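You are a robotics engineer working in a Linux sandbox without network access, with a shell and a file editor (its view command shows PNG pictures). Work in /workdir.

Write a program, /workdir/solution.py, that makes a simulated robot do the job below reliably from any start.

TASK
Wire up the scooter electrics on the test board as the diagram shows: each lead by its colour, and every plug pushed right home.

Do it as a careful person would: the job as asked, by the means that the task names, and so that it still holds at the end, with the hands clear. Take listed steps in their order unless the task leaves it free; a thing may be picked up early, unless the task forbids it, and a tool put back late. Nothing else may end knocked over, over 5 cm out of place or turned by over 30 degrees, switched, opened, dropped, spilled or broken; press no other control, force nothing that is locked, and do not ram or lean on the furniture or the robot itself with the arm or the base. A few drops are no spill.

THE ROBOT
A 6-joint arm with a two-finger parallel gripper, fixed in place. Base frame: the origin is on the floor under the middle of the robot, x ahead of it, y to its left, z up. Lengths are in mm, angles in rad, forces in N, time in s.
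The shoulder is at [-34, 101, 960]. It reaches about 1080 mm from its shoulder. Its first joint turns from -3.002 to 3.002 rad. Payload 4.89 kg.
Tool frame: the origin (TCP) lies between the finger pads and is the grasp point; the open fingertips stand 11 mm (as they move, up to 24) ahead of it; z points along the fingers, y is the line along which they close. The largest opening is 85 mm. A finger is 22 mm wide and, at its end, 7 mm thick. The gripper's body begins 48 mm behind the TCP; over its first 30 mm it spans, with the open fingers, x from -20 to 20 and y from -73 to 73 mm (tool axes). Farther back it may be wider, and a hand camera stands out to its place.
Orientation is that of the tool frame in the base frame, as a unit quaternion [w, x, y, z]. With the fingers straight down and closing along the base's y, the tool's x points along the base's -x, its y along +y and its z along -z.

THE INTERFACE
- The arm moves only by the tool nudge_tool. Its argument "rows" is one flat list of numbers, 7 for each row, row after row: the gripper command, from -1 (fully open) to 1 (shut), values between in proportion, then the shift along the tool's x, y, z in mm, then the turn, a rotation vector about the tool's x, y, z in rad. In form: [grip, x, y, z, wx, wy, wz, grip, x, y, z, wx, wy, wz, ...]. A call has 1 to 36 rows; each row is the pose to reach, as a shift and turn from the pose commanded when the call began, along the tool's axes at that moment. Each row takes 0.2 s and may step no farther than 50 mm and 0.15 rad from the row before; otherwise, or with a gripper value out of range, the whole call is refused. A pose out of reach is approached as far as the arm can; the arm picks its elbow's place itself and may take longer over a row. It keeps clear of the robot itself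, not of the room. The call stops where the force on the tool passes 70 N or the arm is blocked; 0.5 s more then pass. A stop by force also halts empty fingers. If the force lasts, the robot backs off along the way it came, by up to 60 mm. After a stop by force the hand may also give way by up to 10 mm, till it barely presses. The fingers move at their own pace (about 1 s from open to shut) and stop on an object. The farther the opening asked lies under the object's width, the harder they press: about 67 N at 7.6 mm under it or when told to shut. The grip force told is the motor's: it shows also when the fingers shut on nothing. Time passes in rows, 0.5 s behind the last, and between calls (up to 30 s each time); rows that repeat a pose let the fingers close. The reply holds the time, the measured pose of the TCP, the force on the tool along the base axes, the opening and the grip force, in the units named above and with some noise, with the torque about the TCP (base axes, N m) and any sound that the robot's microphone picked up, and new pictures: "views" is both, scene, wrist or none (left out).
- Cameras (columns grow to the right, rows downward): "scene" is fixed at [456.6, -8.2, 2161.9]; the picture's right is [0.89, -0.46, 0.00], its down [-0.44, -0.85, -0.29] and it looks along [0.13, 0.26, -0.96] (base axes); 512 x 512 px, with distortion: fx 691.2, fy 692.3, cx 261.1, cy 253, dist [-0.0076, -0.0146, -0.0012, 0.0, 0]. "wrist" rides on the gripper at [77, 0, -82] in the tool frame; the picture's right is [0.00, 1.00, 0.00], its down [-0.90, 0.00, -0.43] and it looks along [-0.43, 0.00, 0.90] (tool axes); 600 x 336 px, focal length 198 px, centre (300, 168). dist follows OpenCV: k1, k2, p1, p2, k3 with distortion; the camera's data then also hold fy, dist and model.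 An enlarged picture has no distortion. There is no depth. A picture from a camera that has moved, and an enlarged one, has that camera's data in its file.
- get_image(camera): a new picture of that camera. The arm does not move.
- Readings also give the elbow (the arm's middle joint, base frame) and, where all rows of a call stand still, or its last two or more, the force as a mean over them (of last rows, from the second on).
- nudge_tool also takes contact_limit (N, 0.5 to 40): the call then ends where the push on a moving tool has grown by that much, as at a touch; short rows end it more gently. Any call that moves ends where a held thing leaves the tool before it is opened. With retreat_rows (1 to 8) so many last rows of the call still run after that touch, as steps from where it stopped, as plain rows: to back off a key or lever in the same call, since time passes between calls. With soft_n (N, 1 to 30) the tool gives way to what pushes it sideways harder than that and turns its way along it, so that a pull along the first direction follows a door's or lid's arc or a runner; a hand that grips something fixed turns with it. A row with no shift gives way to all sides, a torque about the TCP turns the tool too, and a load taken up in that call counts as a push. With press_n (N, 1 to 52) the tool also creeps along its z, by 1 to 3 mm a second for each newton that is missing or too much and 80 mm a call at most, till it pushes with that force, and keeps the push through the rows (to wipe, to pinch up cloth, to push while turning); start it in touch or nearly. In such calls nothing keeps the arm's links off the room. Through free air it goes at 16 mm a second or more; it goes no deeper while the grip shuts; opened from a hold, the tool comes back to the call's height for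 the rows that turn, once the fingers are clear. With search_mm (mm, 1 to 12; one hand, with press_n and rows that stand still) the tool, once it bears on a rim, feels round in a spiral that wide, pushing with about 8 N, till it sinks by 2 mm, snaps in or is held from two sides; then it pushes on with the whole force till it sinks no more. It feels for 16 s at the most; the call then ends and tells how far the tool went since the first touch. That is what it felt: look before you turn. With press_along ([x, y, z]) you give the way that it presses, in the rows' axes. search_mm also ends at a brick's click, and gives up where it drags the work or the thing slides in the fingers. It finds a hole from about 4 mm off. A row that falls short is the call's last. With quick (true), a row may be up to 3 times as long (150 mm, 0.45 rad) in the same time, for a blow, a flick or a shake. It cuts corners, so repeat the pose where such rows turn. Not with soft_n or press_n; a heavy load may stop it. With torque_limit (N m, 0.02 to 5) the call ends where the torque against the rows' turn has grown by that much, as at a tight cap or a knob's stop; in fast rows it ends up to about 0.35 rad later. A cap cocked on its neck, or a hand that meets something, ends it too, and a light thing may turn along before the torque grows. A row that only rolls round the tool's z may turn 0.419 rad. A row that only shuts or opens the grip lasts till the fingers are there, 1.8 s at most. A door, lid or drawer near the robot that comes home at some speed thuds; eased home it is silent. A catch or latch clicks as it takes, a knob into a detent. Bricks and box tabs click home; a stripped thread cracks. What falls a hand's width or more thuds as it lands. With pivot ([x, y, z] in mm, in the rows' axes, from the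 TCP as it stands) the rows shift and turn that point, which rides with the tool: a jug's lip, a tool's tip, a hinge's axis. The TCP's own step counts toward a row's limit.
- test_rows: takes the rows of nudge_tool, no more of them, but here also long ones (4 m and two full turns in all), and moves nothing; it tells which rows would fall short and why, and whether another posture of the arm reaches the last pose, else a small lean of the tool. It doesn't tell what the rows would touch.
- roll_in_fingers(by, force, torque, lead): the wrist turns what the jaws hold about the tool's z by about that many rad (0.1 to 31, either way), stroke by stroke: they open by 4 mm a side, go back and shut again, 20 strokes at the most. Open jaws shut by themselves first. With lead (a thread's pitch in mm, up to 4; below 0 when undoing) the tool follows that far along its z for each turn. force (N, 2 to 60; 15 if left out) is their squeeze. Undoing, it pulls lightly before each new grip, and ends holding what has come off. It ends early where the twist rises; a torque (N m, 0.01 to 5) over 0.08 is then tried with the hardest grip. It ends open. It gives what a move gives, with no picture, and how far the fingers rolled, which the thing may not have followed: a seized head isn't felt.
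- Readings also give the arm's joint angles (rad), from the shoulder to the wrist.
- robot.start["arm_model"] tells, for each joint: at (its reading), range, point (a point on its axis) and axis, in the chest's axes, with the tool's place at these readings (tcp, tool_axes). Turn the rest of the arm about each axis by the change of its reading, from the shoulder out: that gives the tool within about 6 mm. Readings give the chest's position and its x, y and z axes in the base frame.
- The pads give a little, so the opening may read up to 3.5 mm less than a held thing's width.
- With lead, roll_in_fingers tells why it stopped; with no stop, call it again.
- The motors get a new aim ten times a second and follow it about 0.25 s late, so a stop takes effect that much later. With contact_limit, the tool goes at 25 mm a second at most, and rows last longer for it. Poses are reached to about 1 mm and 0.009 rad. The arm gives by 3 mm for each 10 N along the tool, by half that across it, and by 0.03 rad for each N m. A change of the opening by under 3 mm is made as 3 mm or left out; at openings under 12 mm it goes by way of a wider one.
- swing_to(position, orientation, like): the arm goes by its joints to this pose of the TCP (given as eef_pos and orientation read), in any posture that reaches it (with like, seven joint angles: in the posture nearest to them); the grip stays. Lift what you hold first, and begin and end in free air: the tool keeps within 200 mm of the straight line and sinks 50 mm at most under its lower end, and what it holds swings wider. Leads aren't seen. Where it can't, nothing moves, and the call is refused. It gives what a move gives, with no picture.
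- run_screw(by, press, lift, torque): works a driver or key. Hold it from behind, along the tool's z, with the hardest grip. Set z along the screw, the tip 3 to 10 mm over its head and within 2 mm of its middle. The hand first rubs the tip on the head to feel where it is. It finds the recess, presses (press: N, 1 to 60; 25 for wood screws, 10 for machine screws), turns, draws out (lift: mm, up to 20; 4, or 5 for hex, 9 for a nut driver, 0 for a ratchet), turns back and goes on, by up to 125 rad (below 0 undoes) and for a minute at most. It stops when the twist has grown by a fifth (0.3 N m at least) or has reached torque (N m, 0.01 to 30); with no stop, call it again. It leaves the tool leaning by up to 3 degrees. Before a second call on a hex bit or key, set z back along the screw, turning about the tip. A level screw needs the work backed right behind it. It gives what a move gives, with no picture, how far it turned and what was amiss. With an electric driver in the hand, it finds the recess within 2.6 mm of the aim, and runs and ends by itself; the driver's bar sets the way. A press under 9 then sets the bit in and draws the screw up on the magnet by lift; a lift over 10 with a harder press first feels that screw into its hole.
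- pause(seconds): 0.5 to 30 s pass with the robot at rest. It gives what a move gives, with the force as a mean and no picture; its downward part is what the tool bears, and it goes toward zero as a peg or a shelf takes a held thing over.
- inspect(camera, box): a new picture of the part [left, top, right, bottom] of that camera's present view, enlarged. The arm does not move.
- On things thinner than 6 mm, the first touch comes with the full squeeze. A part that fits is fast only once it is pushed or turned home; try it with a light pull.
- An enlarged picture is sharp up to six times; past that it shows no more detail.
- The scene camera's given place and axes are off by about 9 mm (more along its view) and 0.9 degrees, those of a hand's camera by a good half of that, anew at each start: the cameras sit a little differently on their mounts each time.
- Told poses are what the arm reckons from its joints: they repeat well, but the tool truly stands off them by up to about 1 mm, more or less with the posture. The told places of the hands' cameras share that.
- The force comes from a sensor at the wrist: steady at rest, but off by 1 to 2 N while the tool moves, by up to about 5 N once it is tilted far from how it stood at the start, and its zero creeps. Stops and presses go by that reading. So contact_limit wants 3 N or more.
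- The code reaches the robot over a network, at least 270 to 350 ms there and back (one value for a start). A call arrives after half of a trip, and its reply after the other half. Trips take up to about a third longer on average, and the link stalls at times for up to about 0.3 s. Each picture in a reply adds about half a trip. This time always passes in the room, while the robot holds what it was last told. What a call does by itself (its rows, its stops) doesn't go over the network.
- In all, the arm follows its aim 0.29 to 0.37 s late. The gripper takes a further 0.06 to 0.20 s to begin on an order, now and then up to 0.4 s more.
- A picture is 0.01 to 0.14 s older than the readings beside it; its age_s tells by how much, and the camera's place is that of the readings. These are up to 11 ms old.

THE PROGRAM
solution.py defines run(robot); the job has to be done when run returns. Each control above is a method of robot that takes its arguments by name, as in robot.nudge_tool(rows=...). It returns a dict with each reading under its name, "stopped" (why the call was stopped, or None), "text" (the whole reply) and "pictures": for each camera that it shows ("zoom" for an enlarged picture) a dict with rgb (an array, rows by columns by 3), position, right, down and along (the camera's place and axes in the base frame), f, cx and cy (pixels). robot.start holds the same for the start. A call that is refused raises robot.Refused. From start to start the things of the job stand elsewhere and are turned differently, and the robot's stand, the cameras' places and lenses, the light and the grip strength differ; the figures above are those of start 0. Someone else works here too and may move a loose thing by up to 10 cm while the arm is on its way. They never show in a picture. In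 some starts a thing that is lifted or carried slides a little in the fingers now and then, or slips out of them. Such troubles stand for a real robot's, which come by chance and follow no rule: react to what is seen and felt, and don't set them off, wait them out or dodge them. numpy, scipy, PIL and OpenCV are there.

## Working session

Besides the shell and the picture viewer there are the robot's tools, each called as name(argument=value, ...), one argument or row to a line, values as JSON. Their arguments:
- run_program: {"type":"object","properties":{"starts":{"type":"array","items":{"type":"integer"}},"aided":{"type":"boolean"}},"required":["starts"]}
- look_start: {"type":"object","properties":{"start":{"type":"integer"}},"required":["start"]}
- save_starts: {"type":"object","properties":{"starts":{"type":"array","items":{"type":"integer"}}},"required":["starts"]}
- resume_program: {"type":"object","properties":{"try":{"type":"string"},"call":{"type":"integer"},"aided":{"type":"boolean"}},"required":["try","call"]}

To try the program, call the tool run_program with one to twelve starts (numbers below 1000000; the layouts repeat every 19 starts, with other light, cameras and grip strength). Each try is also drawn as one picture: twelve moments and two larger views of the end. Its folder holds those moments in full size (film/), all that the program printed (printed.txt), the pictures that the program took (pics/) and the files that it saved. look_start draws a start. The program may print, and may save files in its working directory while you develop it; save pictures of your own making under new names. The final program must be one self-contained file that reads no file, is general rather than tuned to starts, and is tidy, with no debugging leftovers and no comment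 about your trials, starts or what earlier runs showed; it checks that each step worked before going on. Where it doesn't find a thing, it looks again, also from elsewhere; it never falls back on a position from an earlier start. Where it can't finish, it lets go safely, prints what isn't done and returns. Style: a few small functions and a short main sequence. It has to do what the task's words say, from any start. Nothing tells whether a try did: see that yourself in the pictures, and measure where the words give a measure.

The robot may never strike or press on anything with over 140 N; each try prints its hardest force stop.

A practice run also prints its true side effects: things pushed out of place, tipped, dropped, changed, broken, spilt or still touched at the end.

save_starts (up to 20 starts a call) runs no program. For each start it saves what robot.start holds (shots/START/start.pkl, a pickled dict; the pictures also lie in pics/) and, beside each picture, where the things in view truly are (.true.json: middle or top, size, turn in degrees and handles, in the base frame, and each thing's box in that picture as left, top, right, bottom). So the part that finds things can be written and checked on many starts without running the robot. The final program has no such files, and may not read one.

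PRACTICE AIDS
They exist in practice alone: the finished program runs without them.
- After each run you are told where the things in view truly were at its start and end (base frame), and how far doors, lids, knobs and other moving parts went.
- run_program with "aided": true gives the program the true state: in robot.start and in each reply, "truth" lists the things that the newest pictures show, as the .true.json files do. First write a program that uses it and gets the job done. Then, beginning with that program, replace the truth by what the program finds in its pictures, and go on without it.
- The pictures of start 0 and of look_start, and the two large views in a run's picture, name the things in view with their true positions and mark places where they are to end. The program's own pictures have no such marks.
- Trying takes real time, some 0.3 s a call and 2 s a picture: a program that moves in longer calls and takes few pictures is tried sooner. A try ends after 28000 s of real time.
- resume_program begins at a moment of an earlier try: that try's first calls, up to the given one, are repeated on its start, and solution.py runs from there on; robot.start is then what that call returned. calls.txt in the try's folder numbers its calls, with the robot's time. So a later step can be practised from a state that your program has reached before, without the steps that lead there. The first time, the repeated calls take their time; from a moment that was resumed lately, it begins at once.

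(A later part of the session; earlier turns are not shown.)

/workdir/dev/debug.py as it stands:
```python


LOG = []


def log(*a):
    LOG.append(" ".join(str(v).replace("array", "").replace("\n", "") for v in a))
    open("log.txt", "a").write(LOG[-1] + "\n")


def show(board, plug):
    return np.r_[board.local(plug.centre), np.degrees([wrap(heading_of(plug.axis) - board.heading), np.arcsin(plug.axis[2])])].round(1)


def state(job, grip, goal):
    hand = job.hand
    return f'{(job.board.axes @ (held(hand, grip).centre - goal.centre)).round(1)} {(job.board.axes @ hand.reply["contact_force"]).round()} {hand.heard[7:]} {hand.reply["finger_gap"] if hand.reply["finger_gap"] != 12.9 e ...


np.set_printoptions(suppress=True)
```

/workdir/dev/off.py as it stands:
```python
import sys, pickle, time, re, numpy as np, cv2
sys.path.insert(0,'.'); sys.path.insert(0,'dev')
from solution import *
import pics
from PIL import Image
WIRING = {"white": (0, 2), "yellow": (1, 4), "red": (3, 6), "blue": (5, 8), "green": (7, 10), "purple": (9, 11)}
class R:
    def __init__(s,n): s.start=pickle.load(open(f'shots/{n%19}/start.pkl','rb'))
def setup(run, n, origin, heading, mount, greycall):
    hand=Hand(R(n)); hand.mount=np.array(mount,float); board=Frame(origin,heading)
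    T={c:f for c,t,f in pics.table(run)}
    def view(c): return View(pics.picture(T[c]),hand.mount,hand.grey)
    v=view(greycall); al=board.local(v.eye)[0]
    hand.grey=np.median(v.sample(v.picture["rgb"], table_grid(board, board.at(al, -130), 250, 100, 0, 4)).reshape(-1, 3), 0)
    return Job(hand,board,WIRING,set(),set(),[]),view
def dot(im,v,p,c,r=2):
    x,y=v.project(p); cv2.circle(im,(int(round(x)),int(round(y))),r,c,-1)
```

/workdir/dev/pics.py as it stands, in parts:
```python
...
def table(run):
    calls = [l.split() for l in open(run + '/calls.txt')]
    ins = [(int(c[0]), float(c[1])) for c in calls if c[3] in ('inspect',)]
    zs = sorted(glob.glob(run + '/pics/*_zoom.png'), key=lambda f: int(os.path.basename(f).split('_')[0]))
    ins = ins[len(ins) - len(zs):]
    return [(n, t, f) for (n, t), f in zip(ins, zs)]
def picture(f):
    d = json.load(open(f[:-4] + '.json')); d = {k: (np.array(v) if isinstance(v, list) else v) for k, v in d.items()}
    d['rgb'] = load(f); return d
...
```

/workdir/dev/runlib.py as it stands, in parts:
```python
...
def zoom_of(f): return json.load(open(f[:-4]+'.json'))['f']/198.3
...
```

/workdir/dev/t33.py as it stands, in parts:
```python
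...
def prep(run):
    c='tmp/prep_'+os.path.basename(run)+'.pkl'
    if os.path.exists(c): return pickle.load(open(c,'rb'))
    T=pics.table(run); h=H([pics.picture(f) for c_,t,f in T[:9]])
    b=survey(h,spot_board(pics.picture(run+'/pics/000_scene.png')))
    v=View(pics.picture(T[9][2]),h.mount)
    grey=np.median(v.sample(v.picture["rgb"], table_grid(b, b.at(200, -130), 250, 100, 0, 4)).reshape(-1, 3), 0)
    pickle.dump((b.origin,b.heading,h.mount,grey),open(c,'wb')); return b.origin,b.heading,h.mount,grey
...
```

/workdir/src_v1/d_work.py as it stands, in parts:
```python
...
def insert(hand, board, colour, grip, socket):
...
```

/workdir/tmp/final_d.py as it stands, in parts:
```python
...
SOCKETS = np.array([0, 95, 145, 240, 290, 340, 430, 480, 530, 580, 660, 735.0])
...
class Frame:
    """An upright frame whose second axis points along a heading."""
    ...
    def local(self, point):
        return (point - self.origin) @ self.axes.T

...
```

resume_program(
  try="runs/036_start567911",
  call=145,
)

```text
start 567911: the program ran to its end; ended at 337 s after 5 calls; force stops 0; side effects: wi green lead a is still touched; picture: runs/037_start567911/film.png
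truly, at the start (base frame, mm): yellow lead middle [347.0, 301.0, 743.0]; yellow plug middle [406.0, 380.0, 746.0], turned -58.0 degrees; yellow plug middle [444.0, 319.0, 746.0], turned -58.0 degrees; red lead middle [513.0, 255.0, 743.0]; red plug middle [533.0, 352.0, 746.0], turned -33.0 degrees; red plug middle [593.0, 313.0, 746.0], turned -33.0 degrees; white lead middle [571.0, 175.0, 743.0]; white plug middle [631.0, 253.0, 746.0], turned -59.0 degrees; white plug middle [669.0, 192.0, 746.0], turned -59.0 degrees; purple lead middle [686.0, 51.0, 743.0]; purple plug middle [708.0, 146.0, 746.0], turned -35.0 degrees; purple plug middle [768.0, 105.0, 746.0], turned -35.0 degrees; blue lead middle [782.0, -51.0, 743.0]; blue plug middle [808.0, 44.0, 746.0], turned -36.0 degrees; blue plug middle [866.0, 1.0, 746.0], turned -36.0 degrees; green lead middle [866.0, -129.0, 743.0]
truly, at the end (base frame, mm): yellow lead middle [555.0, 288.0, 768.0]; yellow plug middle [539.0, 412.0, 782.0], turned -45.0 degrees; yellow plug middle [677.0, 274.0, 782.0], turned -45.0 degrees; red lead middle [654.0, 188.0, 764.0]; red plug middle [642.0, 310.0, 782.0], turned -45.0 degrees; red plug middle [776.0, 175.0, 782.0], turned -45.0 degrees; white lead middle [571.0, 175.0, 743.0]; white plug middle [631.0, 253.0, 747.0], turned -59.0 degrees; white plug middle [669.0, 192.0, 747.0], turned -59.0 degrees; purple lead middle [686.0, 51.0, 743.0]; purple plug middle [708.0, 146.0, 746.0], turned -35.0 degrees; purple plug middle [768.0, 105.0, 747.0], turned -35.0 degrees; blue lead middle [725.0, 117.0, 767.0]; blue plug middle [713.0, 239.0, 782.0], turned -44.0 degrees; blue plug middle [847.0, 105.0, 782.0], turned -45.0 degrees; green lead middle [780.0, 17.0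, 754.0]
28 [479.4 -21.7  61.4] [-1. -2. -1.] 62.3 
    [479.4 -21.7  61.4]
40 [479.3 -20.2  61.7] [-1. -1.  1.] 63.0 
    [479.3 -20.2  61.7]
52 [479.2 -14.6  63.2] [ -6. -41.   9.] 62.8 
    [478.8 -15.3  63. ]
```

```bash
cd /workdir && python3 - <<'E'
import sys; sys.path.insert(0,'dev')
from t33 import *
for run,s0 in (('runs/036_start123502',9),('runs/032_start44472',11)):
    o,hd,mount,grey=prep(run); b=Frame(o,hd); T=pics.table(run); L=open(run+'/calls.txt').read().splitlines()
    for c,t,f in T:
        if abs(zoom_of(f)-3.8)<0.1 and np.abs(SOCKETS-b.local(pics.picture(f)['position'])[0]).argmin()==s0: print(run,c,';'.join(L[c-1:c+8]))
E
```

```text
runs/036_start123502 195 195 446.1 s inspect;196 448.0 s nudge_tool;197 450.6 s nudge_tool;198 453.6 s nudge_tool;199 456.9 s nudge_tool;200 459.1 s nudge_tool;201 461.7 s nudge_tool;202 463.9 s nudge_tool;203 464.3 s inspect
runs/032_start44472 212 212 479.3 s inspect;213 481.1 s nudge_tool;214 483.5 s nudge_tool;215 487.1 s nudge_tool;216 488.9 s nudge_tool;217 490.9 s nudge_tool;218 495.4 s nudge_tool;219 495.7 s inspect;220 498.1 s nudge_tool
```

```bash
cd /workdir && ./build.sh final && cmp solution.py tmp/final_d.py && echo same && awk 'length>120' solution.py && wc -l solution.py && cat build.sh
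```

```text
same
1004 solution.py
#!/bin/sh
cd /workdir
if [ "$1" = final ]; then cat src/*.py | grep -v '^ *log(' > solution.py; else cat src/*.py dev/debug.py $1 > solution.py; fi
python3 -c "import solution"
```

```bash
cd /workdir && cat src/d_work.py
```

```text
# ---------------------------------------------------------------- planning

# seated: sockets that are done; freed: leads known to lie under no other; holds: where cords were taken.
Job = namedtuple("Job", "hand board wiring seated freed holds")
GRIP_BACK = 2.5  # the fingers' middle lies this far behind the plug's
CARRY_HEIGHT, CARRY_DEPTH, TRAVEL_HEIGHT = 58.0, -85.0, 170.0
LOOP_DEPTH, CLEAR_DEPTH = -165.0, -195.0  # plugged-in leads hang out so far; clear of them and of the edge
STATIONS = (40, 200, 370, 540, 700)  # places along the board from which the table is looked over
SNAG = 7.0  # a pull that means a cord is caught


def home(board, socket):
    return Plug(board.at(SOCKETS[socket], -PLUG_FACE, SOCKET_HEIGHT), direction(board.heading))


def reverse(plug):
    return Plug(plug.centre, -plug.axis)


def open_sockets(job, colour):
    return [socket for socket in job.wiring[colour] if socket not in job.seated]


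def anchors(job, colour):
    return [home(job.board, socket).centre for socket in job.wiring[colour] if socket in job.seated]


def span_middle(job, colour):
    return SOCKETS[list(job.wiring[colour])].mean()


def grip_pose(plug, lean):
    """Where the tool stands to grip a plug low and by its middle."""
    heading = heading_of(plug.axis)
    reach = FINGER_LENGTH + (FINGER_HALF_WIDTH * np.sin(lean) - PLUG_RADIUS + 0.6) / np.cos(lean)
    return Pose(plug.centre - GRIP_BACK * plug.axis - reach * tool_axes(heading, lean)[:, 2], heading, lean)


def fits(job, pose):
    """Whether the arm can take a pose, with the hand clear of the board."""
    along, depth, height = job.board.local(pose.position + HAND_CORNERS @ tool_axes(*pose[1:]).T).T
    hits = (along > -75) & (along < 795) & (depth > np.where(height < 15, -13, -3)) & (height < 140)
    cramped = np.linalg.norm((pose.position - job.hand.shoulder)[:2]) < ARM_FOLDED
    return not (hits.any() or cramped) and job.hand.reaches(pose) and abs(job.hand.wrist_angle(pose)) < WRIST_RANGE


def lean_for(job, plug, socket):
    """The least lean with which the hand can both take a plug and set it in a socket, or None."""
    spare = 0.05 + max(plug.axis[2], 0)  # levelling a tilted plug takes away some of the lean
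    return next((lean for lean in np.arange(LEAN, 0.57, 0.05) if fits(job, grip_pose(plug, lean))
                 and job.hand.reaches(grip_pose(home(job.board, socket), lean - spare))), None)


def under_loop(job, colour, point):
    """Whether a point lies where another lead hangs from its sockets."""
    along, depth, _ = job.board.local(point)
    spans = [SOCKETS[list(ends)] for other, ends in job.wiring.items()
             if other != colour and job.seated.issuperset(ends)]
    return any(np.hypot((along - span.mean()) / (np.ptp(span) / 2 + 20), depth / LOOP_DEPTH) < 1 for span in spans)


def next_end(job, colour, plugs, trailing):
    """A plug and its socket. The end that leads on the way goes first, so that the cord stays untwisted."""
    sockets = open_sockets(job, colour)
    plugs = sorted(plugs, key=lambda plug: job.board.local(plug.centre)[0])
    rightwards = SOCKETS[sockets].mean() > np.mean([job.board.local(plug.centre)[0] for plug in plugs])
    side = -1 if rightwards != trailing else 0
    return plugs[side], sockets[side]


def free_spot(job, colour, views, sockets, lag=0.0, backwards=False):
    """A pose on clear table for the plugs of some sockets.

    The hand that lays them down is a lag behind them, or holds a plug backwards."""
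    board, middle, pair = job.board, SOCKETS[sockets].mean(), len(sockets) == 2
    spread, stagger = (55, 2 * lag - CORD_LENGTH) if pair else (0, 0)
    masks = [others(view, colour) for view in views]
    patch = np.meshgrid(np.arange(-35 - spread, 36 + spread, 4.0), np.arange(-45 - stagger, 36, 3.0))

    def cost(spot):
        frame, grasp = Frame(spot.centre, heading_of(spot.axis)), spot.centre - lag * spot.axis
        landings = [Plug(frame.at(aside, -back), spot.axis) for aside in {-spread, spread} for back in {0, stagger}]
        along, depth, _ = board.local(np.array([plug.centre for plug in landings])).T
        if (board.local(grasp)[1] < BENCH_FRONT - 25 or along.min() < -220 or depth.min() < -210 or depth.max() > -50
                or any(np.linalg.norm(grasp - anchor) + 25 * abs(wrap(heading_of(grasp - anchor) - frame.heading))
                       > CORD_LENGTH - lag - 10 for anchor in anchors(job, colour))):
            return np.inf
        clutter = np.min([view.sample(mask, frame.at(*patch), 0.3) for view, mask in zip(views, masks)], 0).mean()
        unfit = any(lean_for(job, plug, sockets[0]) is None for plug in landings + [reverse(spot)] * backwards)
        covered = any(under_loop(job, colour, plug.centre) for plug in landings)
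        way = np.linalg.norm(spot.centre - board.at(middle, -110))
        turn = abs(wrap(frame.heading - board.heading))
        return 30 * clutter + 10 * unfit + covered / 2 + way / 400 + (0.4 if pair else 0.1) * turn

    return min((Plug(board.at(along, depth, PLUG_RADIUS), direction(board.heading + turn))
                for along in np.r_[middle, np.arange(max(middle - 300, -160), middle + 300, 20)]
                for depth in (-100, -80, -120, -150, -180) for turn in (0, -0.75, 0.75, -1.5, 1.5)), key=cost)


# ---------------------------------------------------------------- looking for leads

def fly_to(job, pose):
    """Goes to a pose high over the table, first rising clear of the board and of the robot itself."""
    hand = job.hand
    along, depth, height = job.board.local(hand.position)
    clear = job.board.at(along, max(depth, CLEAR_DEPTH), max(height, TRAVEL_HEIGHT))
    if not hand.move(hand.shifted(clear - hand.position), pose):
        hand.move(pose)


def dive_to(job, pose):
    """Goes down to a pose in front of the board, first drawing back from over its units."""
    over = max(job.board.local(job.hand.position)[1] + 30, 0)
    job.hand.move(job.hand.shifted(-over * direction(job.board.heading)), pose)


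def overview(job, along):
    target = job.board.at(along, -160)
    fly_to(job, job.hand.vantage(target, job.board.heading, 0.1, 330, 0.2))
    return job.hand.look(target, 1.5)


def table_grey(job):
    view = overview(job, 200)
    grid = table_grid(job.board, job.board.at(200, -130), 250, 100, 0, 4)
    return np.median(view.sample(view.picture["rgb"], grid).reshape(-1, 3), 0)


def find_plugs(job, colour):
    """Looks along the table until it has seen a lead's loose plugs from near: the views and the plugs."""
    board, wanted, views, plugs = job.board, len(open_sockets(job, colour)), [], []
    for along in sorted(STATIONS, key=lambda along: abs(along - span_middle(job, colour))):
        views.append(overview(job, along))
        plugs += [plug for plug in spot_plugs(views[-1], colour, board, board.at(along, -150), 330, 160)
                  if abs(np.clip(board.local(plug.centre)[0], STATIONS[0], STATIONS[-1]) - along) < 150
                  and all(np.linalg.norm(plug.centre - known.centre) > 20 for known in plugs)]
        if len(plugs) >= wanted:
            break
    log(colour, open_sockets(job, colour), [show(board, plug)[[0, 1, 3]].round() for plug in plugs], "t", job.hand.reply["t"])
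    return views, plugs[:wanted]


def look_down(job, point, heading):
    fly_to(job, job.hand.vantage(point, heading, 0.0, 270, 0.05))
    return job.hand.look(point, 2.5)


def crowded(job, view, colour, plug):
    """Whether a cord crosses over a plug, or a plugged-in one is in the fingers' way down to it."""
    frame = Frame(plug.centre, heading_of(plug.axis))
    aside, along = np.meshgrid(np.arange(-20, 20.1, 1.0), np.arange(-17, 10, 1.0))
    fixed = others(view, colour, [other for other in job.wiring if anchors(job, other)])
    hanging = np.mean([view.sample(fixed, frame.at(aside, along - 0.2 * up, up)) for up in (-3, 12, 27)])
    beside = view.sample(view.mask(colour), frame.at(aside, along))[np.abs(aside) > 11].mean()
    over = view.sample(others(view, colour), frame.at(aside, along + 4))[np.abs(aside) < 4].mean()
    log("  crowding", np.round([100 * hanging, 100 * beside, 100 * over]))
    return hanging > 0.03 or beside > 0.15 or over > 0.05


def examine(job, colour, plug, socket, insist):
    """Measures a loose plug from above and from behind, and makes sure that the fingers have room."""
    hand = job.hand
    heading = job.board.heading if lean_for(job, plug, socket) is None else heading_of(plug.axis)
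    above = look_down(job, plug.centre, heading)
    plugs = spot_plugs(above, colour, job.board, plug.centre, 45, 45, 1.0) or [plug]
    centre, axis = min(plugs, key=lambda seen: np.linalg.norm(seen.centre - plug.centre))
    plug, _ = max((fit_plug([above], colour, Plug(centre, way), [5, 5, 0.3, 0.3, 0.01]) for way in (axis, -axis)),
                  key=lambda fit: fit[1])
    taken = reverse(plug) if lean_for(job, plug, socket) is None else plug
    lean = lean_for(job, taken, socket)
    if lean is None or crowded(job, above, colour, plug) and not insist:
        raise Failed("the fingers cannot get at the plug")
    pose = grip_pose(taken, lean)
    dive_to(job, pose._replace(position=pose.position + 75 * UP - 35 * taken.axis))
    behind = hand.look(plug.centre - 10 * plug.axis, 2.8)
    plug, share = fit_plug([above, behind], colour, plug, [5, 5, 5, 0.3, 0.1])
    log("  plug", show(job.board, plug), round(share, 2), "lean", round(lean, 2))
    if share < 0.65:
        raise Failed("the plug is not where it was seen")
    return plug


def plug_at(job, colour, socket):
    """The plug of a colour that stands in a socket, however deep, or None."""
    hand, goal = job.hand, home(job.board, socket)
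    fly_to(job, hand.vantage(goal.centre, job.board.heading, 0.1, 230, 0.1))
    view = hand.look(goal.centre, 4)
    drooping = Plug(goal.centre - 5 * goal.axis - 2.5 * UP, direction(job.board.heading, 0.13))
    plug, share = max((fit_plug([view], colour, guess, [1, 4, 0.3, 0.1, 0.05]) for guess in (goal, drooping)),
                      key=lambda fit: fit[1])
    log(" socket", socket, (job.board.axes @ (plug.centre - goal.centre)).round(1), show(job.board, plug)[3:], round(share, 2))
    return plug if share > 0.45 else None


def is_home(job, plug):
    return plug is not None and job.board.local(plug.centre)[1] > -PLUG_FACE - PLUG_PLAY


# ---------------------------------------------------------------- handling plugs

def come_down(job, pose, opening):
    """Lowers the open fingers gently round something."""
    hand = job.hand
    hand.gap = opening
    dive_to(job, pose._replace(position=pose.position + 45 * UP))
    hand.move(pose, step=5, limit=5)
    log("  down", (hand.position - pose.position).round(1))
    if np.linalg.norm(hand.position - pose.position) > 4.5:
        raise Failed("the fingers met something on their way down")


def shut_on(hand, least, most):
    """Shuts the fingers on something whose width lies between least and most."""
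    if not least < hand.grip(SHUT) < most:
        raise Failed(f"the fingers shut to {hand.reply['finger_gap']} mm")


def pick(job, plug, socket):
    """Grips a plug and returns its pose in the tool's frame."""
    hand = job.hand
    lean = lean_for(job, plug, socket)
    if lean is None:
        raise Failed("the fingers cannot get at the plug")
    sunk = max(PLUG_RADIUS - job.board.local(plug.centre)[2], 0)
    plug = Plug(plug.centre + sunk * UP, plug.axis if abs(plug.axis[2]) > 0.1 else direction(heading_of(plug.axis)))
    come_down(job, grip_pose(plug, lean), AJAR)
    shut_on(hand, 11.5, 14)
    return Plug((plug.centre - hand.position) @ hand.axes, plug.axis @ hand.axes)


def held(hand, grip):
    return Plug(hand.position + hand.axes @ grip.centre, hand.axes @ grip.axis)


def holding(grip, centre, heading):
    """The pose in which a held plug lies level with its middle at a point."""
    _, y, z = grip.axis
    heading, lean = heading - np.arcsin(y), np.arctan2(z, -grip.axis[0])
    return Pose(centre - tool_axes(heading, lean) @ grip.centre, heading, lean)


def still_holds(hand, least=11.0):
    if hand.reply["finger_gap"] < least:
        raise Failed("it slipped out of the fingers")


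def set_down(job, grip, spot):
    """Lays the held plug on the table."""
    hand = job.hand
    hand.move(holding(grip, spot.centre + (CARRY_HEIGHT - PLUG_RADIUS) * UP, heading_of(spot.axis)),
              step=20, limit=2 * SNAG)
    hand.move(hand.shifted((PLUG_RADIUS - job.board.local(held(hand, grip).centre)[2]) * UP), step=5, limit=5)


def carry(job, grip, socket):
    """Brings the held plug in line with a socket; where its cord catches, lays it back."""
    hand, board, start = job.hand, job.board, held(job.hand, grip)
    along, depth, _ = board.local(start.centre)
    goal = home(board, socket)
    free = hand.move(holding(grip, board.at(along, min(depth, -45), CARRY_HEIGHT), heading_of(start.axis)),
                     holding(grip, board.at(SOCKETS[socket], CARRY_DEPTH, CARRY_HEIGHT), board.heading),
                     holding(grip, goal.centre - 22 * goal.axis, board.heading), step=20, limit=SNAG)
    still_holds(hand)
    if not free:
        set_down(job, grip, start)
        raise Failed("the cord caught on something")


def check_grip(job, colour, grip):
    """Measures how the plug sits in the fingers; None if it has slid too far to be put in."""
    hand, plug = job.hand, held(job.hand, grip)
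    view = hand.look(plug.centre - 4 * plug.axis, 3.8)
    seen, share = max((fit_plug([view], colour, Plug(plug.centre, direction(heading_of(plug.axis), tilt)),
                                [3, 2.5, 0.8, 0.015, 0.15], held=True) for tilt in (0, -0.25, 0.25)),
                      key=lambda fit: fit[1])
    log("  in hand", Frame(plug.centre, heading_of(plug.axis)).local(seen.centre).round(1), show(job.board, seen)[3:], round(share, 2))
    grip = Plug((seen.centre - hand.position) @ hand.axes, seen.axis @ hand.axes)
    slid = abs((seen.centre - plug.centre) @ plug.axis)
    return grip if share > 0.55 and slid < 4 and 0.1 < holding(grip, seen.centre, 0).lean < 0.6 else None


def start_pin(job, grip, socket):
    """Sets the held plug's pin gently in a socket; returns how far the plug is still short of home."""
    hand, goal = job.hand, home(job.board, socket)
    hand.heard = ""
    hand.move(holding(grip, goal.centre - 14 * goal.axis, job.board.heading), step=4)
    hand.move(holding(grip, goal.centre - 4 * goal.axis, job.board.heading), step=1.5, limit=12)
    log("   at", state(job, grip, goal))
    still_holds(hand)
    if (goal.centre - held(hand, grip).centre) @ goal.axis > PIN_STARTED:
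        hand.feel_for_hole(goal.axis)
        hand.ease_off(goal.axis)
        log("  felt", state(job, grip, goal))
    return (goal.centre - held(hand, grip).centre) @ goal.axis


def push_home(hand, way, short):
    """Pushes a plug that is so far short of home ever harder; True once it is heard to snap in."""
    end = hand.position @ way + short
    for force in (28, 40, 52):
        hand.move(hand.shifted((max(short, 0) + GIVE * force + 1) * way), step=1.5,
                  limit=force if force <= 40 else None)
        hand.ease_off(way)
        short = end - hand.position @ way
        log("  push", force, round(short, 1), hand.heard[7:], hand.reply["finger_gap"] if abs(hand.reply["finger_gap"] - 12.85) > 0.2 else "")
        if "snap" in hand.heard:
            return True
        still_holds(hand)
    return False


def let_go(job):
    """Opens the fingers and draws them back."""
    hand = job.hand
    if hand.gap == SHUT:
        hand.grip(AJAR)
    if job.board.local(hand.position)[2] < 100:
        back = -hand.axes[:, 2]
        hand.move(hand.shifted(15 * back), hand.shifted(40 * back), hand.shifted(85 * back), step=25)
    hand.gap = AJAR


def lay_back(job, colour, views, grip, socket):
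    """Draws the held plug straight back from a socket and lays it on clear table."""
    job.hand.move(job.hand.shifted(-30 * direction(job.board.heading)), step=3)
    still_holds(job.hand)
    set_down(job, grip, free_spot(job, colour, views, [socket]))


def turn_round(job, colour, views, plug, socket):
    """Takes a plug backwards, lifts its cord off whatever it lies on, and lays it down to point a better way."""
    hand, grip = job.hand, pick(job, reverse(plug), socket)
    high = job.board.at(span_middle(job, colour), LOOP_DEPTH, 200)
    hand.move(hand.shifted(60 * UP), holding(grip, high, job.board.heading), step=20, limit=SNAG)
    still_holds(hand)
    job.freed.add(colour)
    spot = free_spot(job, colour, views, [socket], backwards=True)
    log("  turn round", show(job.board, spot))
    set_down(job, grip, reverse(spot))


def settle(job, colour, views, socket):
    """Counts a socket as done if its plug is home, and takes out a plug that is not; False if it is empty."""
    plug = plug_at(job, colour, socket)
    if is_home(job, plug):
        job.seated.add(socket)
    elif plug is not None:
        lay_back(job, colour, views, pick(job, plug, socket), socket)
    return plug is not None


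def plug_in(job, colour, views, plug, socket):
    """Takes a loose plug and pushes it home in a socket."""
    first_grip = pick(job, plug, socket)
    carry(job, first_grip, socket)
    job.freed.add(colour)
    grip = check_grip(job, colour, first_grip)
    short = np.inf if grip is None else start_pin(job, grip, socket)
    if short > PIN_STARTED:
        lay_back(job, colour, views, first_grip, socket)
        raise Failed("the pin did not go in")
    if not push_home(job.hand, direction(job.board.heading), short):
        let_go(job)
        settle(job, colour, views, socket)
        raise Failed("the plug was not heard to snap in")
    job.seated.add(socket)


# ---------------------------------------------------------------- handling cords

def choose_hold(job, colour, cord, ends):
    """Where to take a cord: by its middle, or close behind the plug if its other end is plugged in."""
    points, headings, clearness = cord
    nearest = np.linalg.norm(points[:, None] - ends, axis=-1).min(1)
    overhang = BENCH_FRONT - job.board.local(points)[:, 1]
    tried = sum(np.linalg.norm(points - hold, axis=1) < 12 for hold in job.holds)
    costs = np.abs(nearest - (50 if anchors(job, colour) else 170)) - 50 * np.minimum(clearness, 0.75)
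    for k in np.argsort(costs + 35 * (np.abs(overhang - 8) < 14) + 25 * tried + 300 * (nearest < 38)):
        for heading in sorted(headings[k] + np.array([0, np.pi]), key=lambda h: abs(wrap(h - job.board.heading))):
            for lean in (0.0, 0.25, 0.5):
                height = 0.5 + FINGER_HALF_WIDTH * np.sin(lean) - 14 * (overhang[k] > 22)
                tips = points[k] + (height - CORD_RADIUS) * UP
                pose = Pose(tips - FINGER_LENGTH * tool_axes(heading, lean)[:, 2], heading, lean)
                if fits(job, pose):
                    return points[k], pose
    raise Failed("the cord is out of the hand's reach")


def find_hold(job, colour, views, plugs):
    """Looks ever closer for a hold on a cord: its place, the hand's pose and the way to the nearest loose end."""
    board = job.board
    cord = spot_cord(views, colour, board, board.at(SOCKETS[-1] / 2, -180), 620, 180)
    behind = (anchors(job, colour) or [board.at(SOCKETS[-1] / 2, -1e5)])[0]
    ends = [plug.centre for plug in plugs] or [max(cord[0], key=lambda point: np.linalg.norm(point - behind))]
    point, pose = choose_hold(job, colour, cord, ends)
    for reach in (85, 25):
        cord = spot_cord([look_down(job, point, board.heading)], colour, board, point, reach, reach)
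        point, pose = choose_hold(job, colour, cord, ends)
    return point, pose, min(ends - point, key=np.linalg.norm)


def tow(job, colour, views, plugs, insist):
    """Lifts a lead by its cord until its loose plugs hang free, and trails them on to clear table."""
    hand, board, pair = job.hand, job.board, not anchors(job, colour)
    point, pose, ahead = find_hold(job, colour, views, plugs)
    lag = max(CORD_LENGTH + 10 - np.linalg.norm(ahead), 150) if pair else min(np.linalg.norm(ahead), 90)
    if lag > 200 and not insist:
        raise Failed("the cord's middle is not free")
    spot = free_spot(job, colour, views, open_sockets(job, colour), lag)
    heading = pose.heading + wrap(heading_of(spot.axis) - heading_of(ahead))
    if pair:
        heading = min(heading_of(spot.axis) + np.array([-np.pi, np.pi]) / 2,
                      key=lambda h: abs(wrap(h - pose.heading)) + 2 * abs(wrap(h - board.heading)))
    log("  tow", board.local(point).round(), "lag", round(lag), "turn", round(wrap(heading - pose.heading), 2))
    job.holds.append(point)
    come_down(job, pose, NARROW)
    shut_on(hand, 0.5, 4.5)
    tip = spot.centre + 30 * spot.axis + (FINGER_LENGTH - PLUG_RADIUS + 5) * UP
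    arc = [Pose(tip + (lag + 30) * direction(heading_of(-spot.axis), angle), heading, pose.lean)
           for angle in np.linspace(np.pi / 2, 0, 7)]
    lifted = board.at(board.local(point)[0], CLEAR_DEPTH, lag + 85) if pair else arc[0].position
    if not hand.move(hand.stretched(pose._replace(position=lifted)), step=20, limit=SNAG):
        still_holds(hand, 0.5)
        hand.move(pose, step=20, limit=SNAG)
        raise Failed("the cord caught on something")
    job.freed.add(colour)
    hand.move(hand.stretched(arc[0]._replace(position=arc[0].position + 30 * pair * UP)), step=25)
    still_holds(hand, 0.5)
    if not hand.move(*map(hand.stretched, arc), step=20):
        hand.move(hand.shifted((arc[-1].position - hand.position) * UP), step=20, limit=SNAG)
    hand.grip(OPEN if pair else AJAR)  # a loop may spring up and lodge on a finger that stays near


# ---------------------------------------------------------------- the job

def advance(job, colour, attempt):
    """Plugs in one end of a lead, or lays the lead where that can be done.

    After setbacks it takes the other end or lays the lead elsewhere, and in the end is less choosy."""
    views, plugs = find_plugs(job, colour)
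    sockets = open_sockets(job, colour)
    if len(plugs) < len(sockets) and any(settle(job, colour, views, socket) for socket in sockets):
        return
    insist = attempt > 5
    covered = colour not in job.freed and any(under_loop(job, colour, plug.centre) for plug in plugs)
    if not plugs or attempt % 3 == 2 or covered and not insist:
        tow(job, colour, views, plugs, insist)
    else:
        handy = [plug for plug in plugs if lean_for(job, plug, sockets[0]) is not None]
        plug, socket = next_end(job, colour, handy or plugs, trailing=attempt > 3 and attempt % 3 == 1)
        plug = examine(job, colour, plug, socket, insist)
        step = turn_round if lean_for(job, plug, socket) is None else plug_in
        step(job, colour, views, plug, socket)


def wire_one_end(job, colour):
    """Gets one more plug of a lead home; False if many attempts fail."""
    done = len(job.seated)
    for attempt in range(14):
        try:
            advance(job, colour, attempt)
        except (Failed, job.hand.robot.Refused) as trouble:
            log("  FAILED", trouble)
            print(f"Setback with the {colour} lead: {trouble}.")
        let_go(job)
        if len(job.seated) > done:
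            return True
    return False


def check_sockets(job):
    """Goes over the sockets that count as done, and strikes off those whose plug is not right home."""
    colours = {socket: colour for colour, ends in job.wiring.items() for socket in ends}
    for socket in sorted(job.seated):
        if not is_home(job, plug_at(job, colours[socket], socket)):
            job.seated.remove(socket)


def wire_board(job):
    """Wires the leads from the middle of the board outwards, and goes over what is left."""
    for _ in range(3):
        for colour in sorted(job.wiring, key=lambda colour: abs(span_middle(job, colour) - SOCKETS[-1] / 2)):
            while open_sockets(job, colour) and wire_one_end(job, colour):
                pass
        check_sockets(job)
        if len(job.seated) == len(SOCKETS):
            break


def run(robot):
    hand = Hand(robot)
    try:
        job = Job(hand, find_board(hand), {}, set(), set(), [])
        hand.grey = table_grey(job)
        job.wiring.update(read_diagram(hand, job.board))
        wire_board(job)
        overview(job, SOCKETS[-1] / 2)
    except (Failed, robot.Refused) as trouble:
        print(f"Not done: {trouble}.")
        return
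    left = [colour for colour in job.wiring if open_sockets(job, colour)]
    print(f"Not done: these leads are not right home: {', '.join(left)}." if left else "All leads are plugged in.")
```

```bash
cd /workdir && cat src/a_base.py
```

```text
"""Wires the scooter test board as its diagram shows.

Lengths are in mm, angles in rad, forces in N. A place at the board is given as
(along, depth, height): along the row of sockets from the first one, in from the
units' faces (negative in front of them), and up from the table.
"""
from collections import namedtuple
from itertools import combinations

import cv2
import numpy as np
from scipy import ndimage
from scipy.optimize import least_squares
from scipy.spatial.transform import Rotation

UP = np.array([0.0, 0.0, 1.0])
HUES = {"red": 3, "yellow": 54, "green": 135, "blue": 218, "purple": 275}
COLOURS = [*HUES, "white"]

# The test board.
SOCKETS = np.array([0, 95, 145, 240, 290, 340, 430, 480, 530, 580, 660, 735.0])
SOCKET_HEIGHT, SOCKET_RADIUS = 42.0, 3.25
STATOR, IGNITION, SWITCH = 290.0, 505.0, 660.0  # the middles of three units
BOX_HEIGHT, KNOB_DEPTH, KNOB_HEIGHT = 72.0, 32.0, 90.0  # their tops; the windings and the button on them
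BENCH_HEIGHT = 740.0  # only for the first rough look; the survey measures it
BENCH_FRONT, DIAGRAM_DEPTH = -260.0, 260.0

# A lead. A plug's face is measured from its middle.
PLUG_RADIUS, PLUG_FACE = 6.5, 14.0
PIN_STARTED, PLUG_PLAY = 8.7, 1.5  # short of home by less, its pin is in the hole; by less still, it is home
CORD_RADIUS, CORD_LENGTH = 1.75, 295.0

# The arm and the hand.
ARM_SPAN, ARM_FOLDED, WRIST_OUT, WRIST_ASIDE, WRIST_BACK = 803.0, 300.0, 100.0, 133.0, 242.0
FINGER_LENGTH, FINGER_HALF_WIDTH = 23.7, 11.0
CAMERA, CAMERA_AXES = np.array([77.0, 0.0, -82.0]), np.array([[0, 1, 0], [-0.9, 0, -0.43], [-0.43, 0, 0.9]])
HAND_CORNERS = np.array([(x, side * y, z) for side in (-1, 1) for x, y, z in (
    (-11, 20, 24), (11, 20, 24), (-11, 30, 0), (11, 30, 0), (-20, 68, -45), (20, 68, -45), (100, 48, -60))])
LEAN, WRIST_RANGE, GIVE = 0.2, 2.75, 0.3  # GIVE is in mm for each N
OPEN, AJAR, NARROW, SHUT = 85.0, 25.0, 17.0, 0.0

Pose = namedtuple("Pose", "position heading lean")
Plug = namedtuple("Plug", "centre axis")


class Failed(Exception):
    """A step did not work."""


# ---------------------------------------------------------------- geometry

def unit(v):
    return v / np.linalg.norm(v, axis=-1, keepdims=True)


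def wrap(angle):
    return (angle + np.pi) % (2 * np.pi) - np.pi


def direction(heading, tilt=0.0):
    return np.array([np.cos(heading) * np.cos(tilt), np.sin(heading) * np.cos(tilt), np.sin(tilt)])


def heading_of(v):
    return np.arctan2(v[1], v[0])


def tool_axes(heading, lean):
    """Fingers down and leaning towards the heading, the camera behind them."""
    x, z = -direction(heading, lean), direction(heading, lean - np.pi / 2)
    return np.column_stack([x, np.cross(z, x), z])


class Frame:
    """An upright frame whose second axis points along a heading."""

    def __init__(self, origin, heading):
        self.origin, self.heading = np.asarray(origin, float), heading
        self.axes = np.array([direction(heading - np.pi / 2), direction(heading), UP])

    def at(self, along, depth, height=0.0):
        return self.origin + np.stack(np.broadcast_arrays(along, depth, height), -1) @ self.axes

    def local(self, point):
        return (point - self.origin) @ self.axes.T

    def grid(self, half_width, half_depth, step):
        return self.at(*np.meshgrid(np.arange(-half_width, half_width + 1e-6, step),
                                    np.arange(-half_depth, half_depth + 1e-6, step)))


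class View:
    """A picture with its camera, corrected by the error of the camera's mount."""

    def __init__(self, picture, mount=np.zeros(6), grey=1.0):
        told = np.column_stack([picture["right"], picture["down"], picture["along"]])
        self.picture, self.grey = picture, grey
        self.eye = picture["position"] + told @ mount[:3]
        self.axes = told @ Rotation.from_rotvec(mount[3:]).as_matrix()

    def project(self, points):
        picture, q = self.picture, (points - self.eye) @ self.axes
        xy = q[..., :2] / np.maximum(q[..., 2:], 1.0)
        if "dist" in picture:
            r2 = np.minimum((xy ** 2).sum(-1, keepdims=True), 1.0)
            xy = xy * (1 + r2 * (picture["dist"][0] + r2 * picture["dist"][1]))
        return xy * picture["f"] + [picture["cx"] - 0.5, picture["cy"] - 0.5]

    def sample(self, image, points, outside=0.0):
        pixels = self.project(points).astype(np.float32)
        return cv2.remap(image, pixels, None, cv2.INTER_LINEAR, borderValue=(outside,) * 3)

    def rgb(self):
        """The picture in units of the table's grey, with burnt-out parts kept neutral."""
        return np.minimum(self.picture["rgb"] / self.grey, 255 / np.max(self.grey)).astype(np.float32)

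    def tint(self, colour):
        """How strongly each pixel shows a colour."""
        hue, saturation, value = cv2.split(cv2.cvtColor(self.rgb(), cv2.COLOR_RGB2HSV))
        if colour == "white":
            return (self.picture["rgb"] / self.grey).max(2).astype(np.float32) * np.clip(1 - 2 * saturation, 0, 1)
        off = (hue - HUES[colour] + 180) % 360 - 180
        return value * saturation * np.exp(-(off / 16) ** 2)

    def mask(self, colour):
        """1 where a lead of that colour shows against the table, else 0."""
        tint = self.tint(colour)
        if colour != "white":
            return np.clip(tint / 0.2 - 0.6, 0, 1)
        level = np.where(tint < 0.5, 100, np.minimum(100 * tint, 255)).astype(np.uint8)
        table = cv2.medianBlur(level, int(self.picture["f"] / 4) | 1) / np.float32(100)
        return np.clip((tint / table - 1.1) / 0.12, 0, 1)


def find_edges(view, image, points, normals, reach):
    """Where the image falls most steeply along each normal: offsets and heights of the steps."""
    steps = np.linspace(-reach, reach, 41)
    profiles = view.sample(image, points[:, None] + steps[:, None] * normals[:, None])
    pixel = np.linalg.norm(points[0] - view.eye) / view.picture["f"]
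    width = max(pixel / (steps[1] - steps[0]), 1.0)
    fall = -ndimage.gaussian_filter1d(profiles, width, axis=1, order=1, mode="nearest")
    return steps[fall.argmax(1)], 2.5 * width * fall.max(1)


# ---------------------------------------------------------------- the hand

class Hand:
    """The robot's hand with its camera."""

    def __init__(self, robot):
        self.robot, self.gap, self.heard = robot, AJAR, ""
        self.mount, self.grey = np.zeros(6), 1.0
        self.shoulder = np.add(robot.start["chest position"], robot.start["arm_model"]["point"][0])
        self._read(robot.start)

    def _read(self, reply):
        w, x, y, z = reply["orientation"]
        self.reply = reply
        self.heard += "".join(line for line in reply["text"].splitlines() if line.startswith("heard"))
        self.position = np.array(reply["eef_pos"])
        self.axes = Rotation.from_quat([x, y, z, w]).as_matrix()
        self.heading = np.arctan2(-self.axes[0, 1], self.axes[1, 1])
        self.lean = np.arctan2(-self.axes[2, 0], -self.axes[2, 2])

    def _row(self, pose):
        shift = (pose.position - self.position) @ self.axes
        turn = Rotation.from_matrix(self.axes.T @ tool_axes(pose.heading, pose.lean)).as_rotvec()
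        return [float(v) for v in (1 - 2 * self.gap / OPEN, *shift, *turn)]

    def _stay(self, count, **options):
        self._read(self.robot.nudge_tool(rows=[1 - 2 * self.gap / OPEN, 0, 0, 0, 0, 0, 0] * count, **options))

    def shifted(self, shift=0.0):
        return Pose(self.position + shift, self.heading, self.lean)

    def wrist_angle(self, pose):
        """About how far the wrist stands from the middle of its range."""
        return wrap(pose.heading - heading_of(pose.position - self.shoulder) + 0.2)

    def reaches(self, pose):
        """Whether the arm gets there with its elbow still bent."""
        x, y, z = pose.position - WRIST_BACK * tool_axes(pose.heading, pose.lean)[:, 2] - self.shoulder
        return np.hypot(np.sqrt(max(x * x + y * y - WRIST_ASIDE ** 2, 0)) - WRIST_OUT, z) < ARM_SPAN

    def stretched(self, pose):
        """A pose, leaning either way by as little as it takes to be in reach."""
        poses = [pose._replace(lean=pose.lean + more) for more in sorted(np.arange(-14, 15) / 20, key=abs)]
        return next(filter(self.reaches, poses), pose)

    def move(self, *poses, step=45.0, limit=None):
        """Goes straight from pose to pose; False if a touch, a slip or the arm's reach ended the move."""
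        path = [self.shifted()]
        for pose in poses:
            last = path[-1]
            turn = wrap(pose.heading - last.heading)
            turn += 2 * np.pi * round((self.wrist_angle(pose) - self.wrist_angle(last) - turn) / (2 * np.pi))
            shift, tip = pose.position - last.position, pose.lean - last.lean
            count = 1 + int(max(np.linalg.norm(shift) / step, np.hypot(turn, tip) / 0.13))
            path += [Pose(last.position + k * shift, last.heading + k * turn, last.lean + k * tip)
                     for k in np.arange(1, count + 1) / count]
        options = {} if limit is None else {"contact_limit": limit}
        per_call = 36 if np.ptp([pose.heading for pose in path]) < 2.5 else 18
        for first in range(1, len(path), per_call):
            rows = [v for pose in path[first:first + per_call] for v in self._row(pose)]
            self._read(self.robot.nudge_tool(rows=rows, **options))
            if self.reply["stopped"] or "out of reach" in self.reply["text"]:
                log("    stop", (self.reply["stopped"] or [l for l in self.reply["text"].splitlines() if "out of reach" in l][0][44:])[:150])
                return False
        return True

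    def grip(self, gap):
        """Drives the fingers to an opening and returns the opening that they reach."""
        self.gap = gap
        self._stay(2)
        return self.reply["finger_gap"]

    def feel_for_hole(self, way):
        self._stay(3, press_n=10, search_mm=4, press_along=[float(v) for v in way @ self.axes])

    def ease_off(self, way):
        """Takes back a push along a way, so that the hand stays put when it lets go."""
        push = -way @ self.reply["contact_force"]
        if push > 3:
            self.move(self.shifted(-GIVE * push * way), step=3)

    def look(self, point, zoom):
        """An enlarged picture from the hand's camera, with a point as near its middle as may be."""
        start = self.robot.start["pictures"]["wrist"]
        size = np.array(start["rgb"].shape[1::-1], float)
        sight = CAMERA_AXES @ ((point - self.position) @ self.axes - CAMERA) - self.mount[:3]
        middle = size / 2 + start["f"] * sight[:2] / sight[2]
        corner = np.clip(middle - size / zoom / 2, 0, size - size / zoom)
        box = [int(round(v)) for v in (*corner, *(corner + size / zoom))]
        return View(self.robot.inspect(camera="wrist", box=box)["pictures"]["zoom"], self.mount, self.grey)

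    def vantage(self, point, heading, lean, distance, slant):
        """The pose that sees a point from a distance, a slant ahead of the fingers' line.

        It leans more than asked where the arm would not reach."""
        for lean in lean + np.arange(0, 0.6, 0.05):
            eye = point - distance * direction(heading, lean + slant - np.pi / 2)
            pose = Pose(eye - tool_axes(heading, lean) @ CAMERA, heading, lean)
            if self.reaches(pose):
                break
        return pose
```

```bash
cd /workdir && cat dev/mkres2.py && cat dev/debug.py && cat tmp/res.py && sed -n 195,203p runs/036_start123502/calls.txt | cut -c1-260 && grep -n "def press_in_place" -A32 runs/022_start11/solution.py
```

```text
"""python3 dev/mkres2.py runs/X 'body of run' -> tmp/res.py (no log needed)"""
import sys; sys.path.insert(0,'dev')
from t33 import *
o,hd,mount,grey=prep(sys.argv[1])
body='\n'.join('    '+l for l in sys.argv[2].split('\n'))
open('tmp/res.py','w').write(f'''

def run(robot):
    robot.start.setdefault("chest position", [0, 0, 960.0])
    robot.start.setdefault("arm_model", {{"point": [[-34, 101, 0]]}})
    robot.start.setdefault("pictures", {{}})
    if "eef_pos" not in robot.start:
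        robot.start.update(robot.pause(seconds=0.5))
    robot.start["pictures"]["wrist"] = robot.get_image(camera="wrist")["pictures"]["wrist"]
    hand = Hand(robot)
    hand.mount, hand.grey = np.array({list(map(float,mount))}), np.array({list(map(float,grey))})
    job = Job(hand, Frame({list(map(float,o))}, {hd}), {WIRING}, set(), set(), [])
{body}
''')


LOG = []


def log(*a):
    LOG.append(" ".join(str(v).replace("array", "").replace("\n", "") for v in a))
    open("log.txt", "a").write(LOG[-1] + "\n")


def show(board, plug):
    return np.r_[board.local(plug.centre), np.degrees([wrap(heading_of(plug.axis) - board.heading), np.arcsin(plug.axis[2])])].round(1)


def state(job, grip, goal):
    hand = job.hand
    return f'{(job.board.axes @ (held(hand, grip).centre - goal.centre)).round(1)} {(job.board.axes @ hand.reply["contact_force"]).round()} {hand.heard[7:]} {hand.reply["finger_gap"] if hand.reply["finger_gap"] != 12.9 else ""}'


np.set_printoptions(suppress=True)


def run(robot):
    robot.start.setdefault("chest position", [0, 0, 960.0])
    robot.start.setdefault("arm_model", {"point": [[-34, 101, 0]]})
    robot.start.setdefault("pictures", {})
    if "eef_pos" not in robot.start:
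        robot.start.update(robot.pause(seconds=0.5))
    robot.start["pictures"]["wrist"] = robot.get_image(camera="wrist")["pictures"]["wrist"]
    hand = Hand(robot)
    hand.mount, hand.grey = np.array([-5.572573653311833, 1.0781424569746456, 7.3342414831666805, 0.0065250054458200965, 0.0038673794954256976, 0.0072034402057505695]), np.array([151.0, 141.0, 127.0])
    job = Job(hand, Frame([483.3265177167112, 488.9102695116161, 741.0174378135205], 0.7847410564527615), {'white': (0, 2), 'yellow': (1, 4), 'red': (3, 6), 'blue': (5, 8), 'green': (7, 10), 'purple': (9, 11)}, set(), set(), [])
    goal=home(job.board,7); hand.gap=SHUT
    for force in (28,40,52):
        hand.move(hand.shifted(((6 if force==28 else 2) + GIVE * force + 1) * goal.axis), step=1.5, limit=force if force <= 40 else None)
        print(force, job.board.local(hand.position).round(1), (job.board.axes @ hand.reply["contact_force"]).round(), hand.reply["gripper_force"], hand.heard)
        hand.ease_off(goal.axis); print("   ", job.board.local(hand.position).round(1))
195 446.1 s inspect
196 448.0 s nudge_tool
197 450.6 s nudge_tool
198 453.6 s nudge_tool
199 456.9 s nudge_tool
200 459.1 s nudge_tool
201 461.7 s nudge_tool
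202 463.9 s nudge_tool
203 464.3 s inspect
813:def press_in_place(job, colour, socket):
814-    """Looks at a socket, and pushes a plug that stands out of it home by its shoulder; True if one is home."""
815-    hand, goal = job.hand, home(job.board, socket)
816-    for pushes_left in (2, 1, 0):
817-        plug = plug_at(job, colour, socket)
818-        if plug is None:
819-            return False
820-        short = (goal.centre - plug.centre) @ goal.axis
821-        if short < PLUG_PLAY:
822-            return True
823-        if pushes_left:
824-            neck = Plug(plug.centre - (PLUG_FACE + FINGER_HALF_WIDTH) * goal.axis, goal.axis)
825-            come_down(hand, grip_pose(neck, lean_for(job, neck, socket) or LEAN), AJAR)
826-            hand.grip(FORK)
827-            hand.heard = ""
828-            push_home(hand, goal.axis, short + 2)
829-            let_go(job)
830-    raise Failed("the plug does not go right home")
831-
832-
833-def plug_in(job, colour, views, plug, socket):
834-    """Takes a loose plug and pushes it home in a socket."""
835-    hand, way = job.hand, direction(job.board.heading)
836-    first_grip = pick(job, plug, socket)
837-    carry(job, first_grip, socket)
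838-    job.freed.add(colour)
839-    grip = check_grip(job, colour, first_grip)
840-    short = np.inf if grip is None else start_pin(job, grip, socket)
841-    if short > PIN_STARTED:
842-        still_holds(hand)
843-        hand.move(hand.shifted(-30 * way), step=5)
844-        set_down(job, first_grip, free_spot(job, colour, views, [socket]))
845-        raise Failed("the pin did not go in")
```

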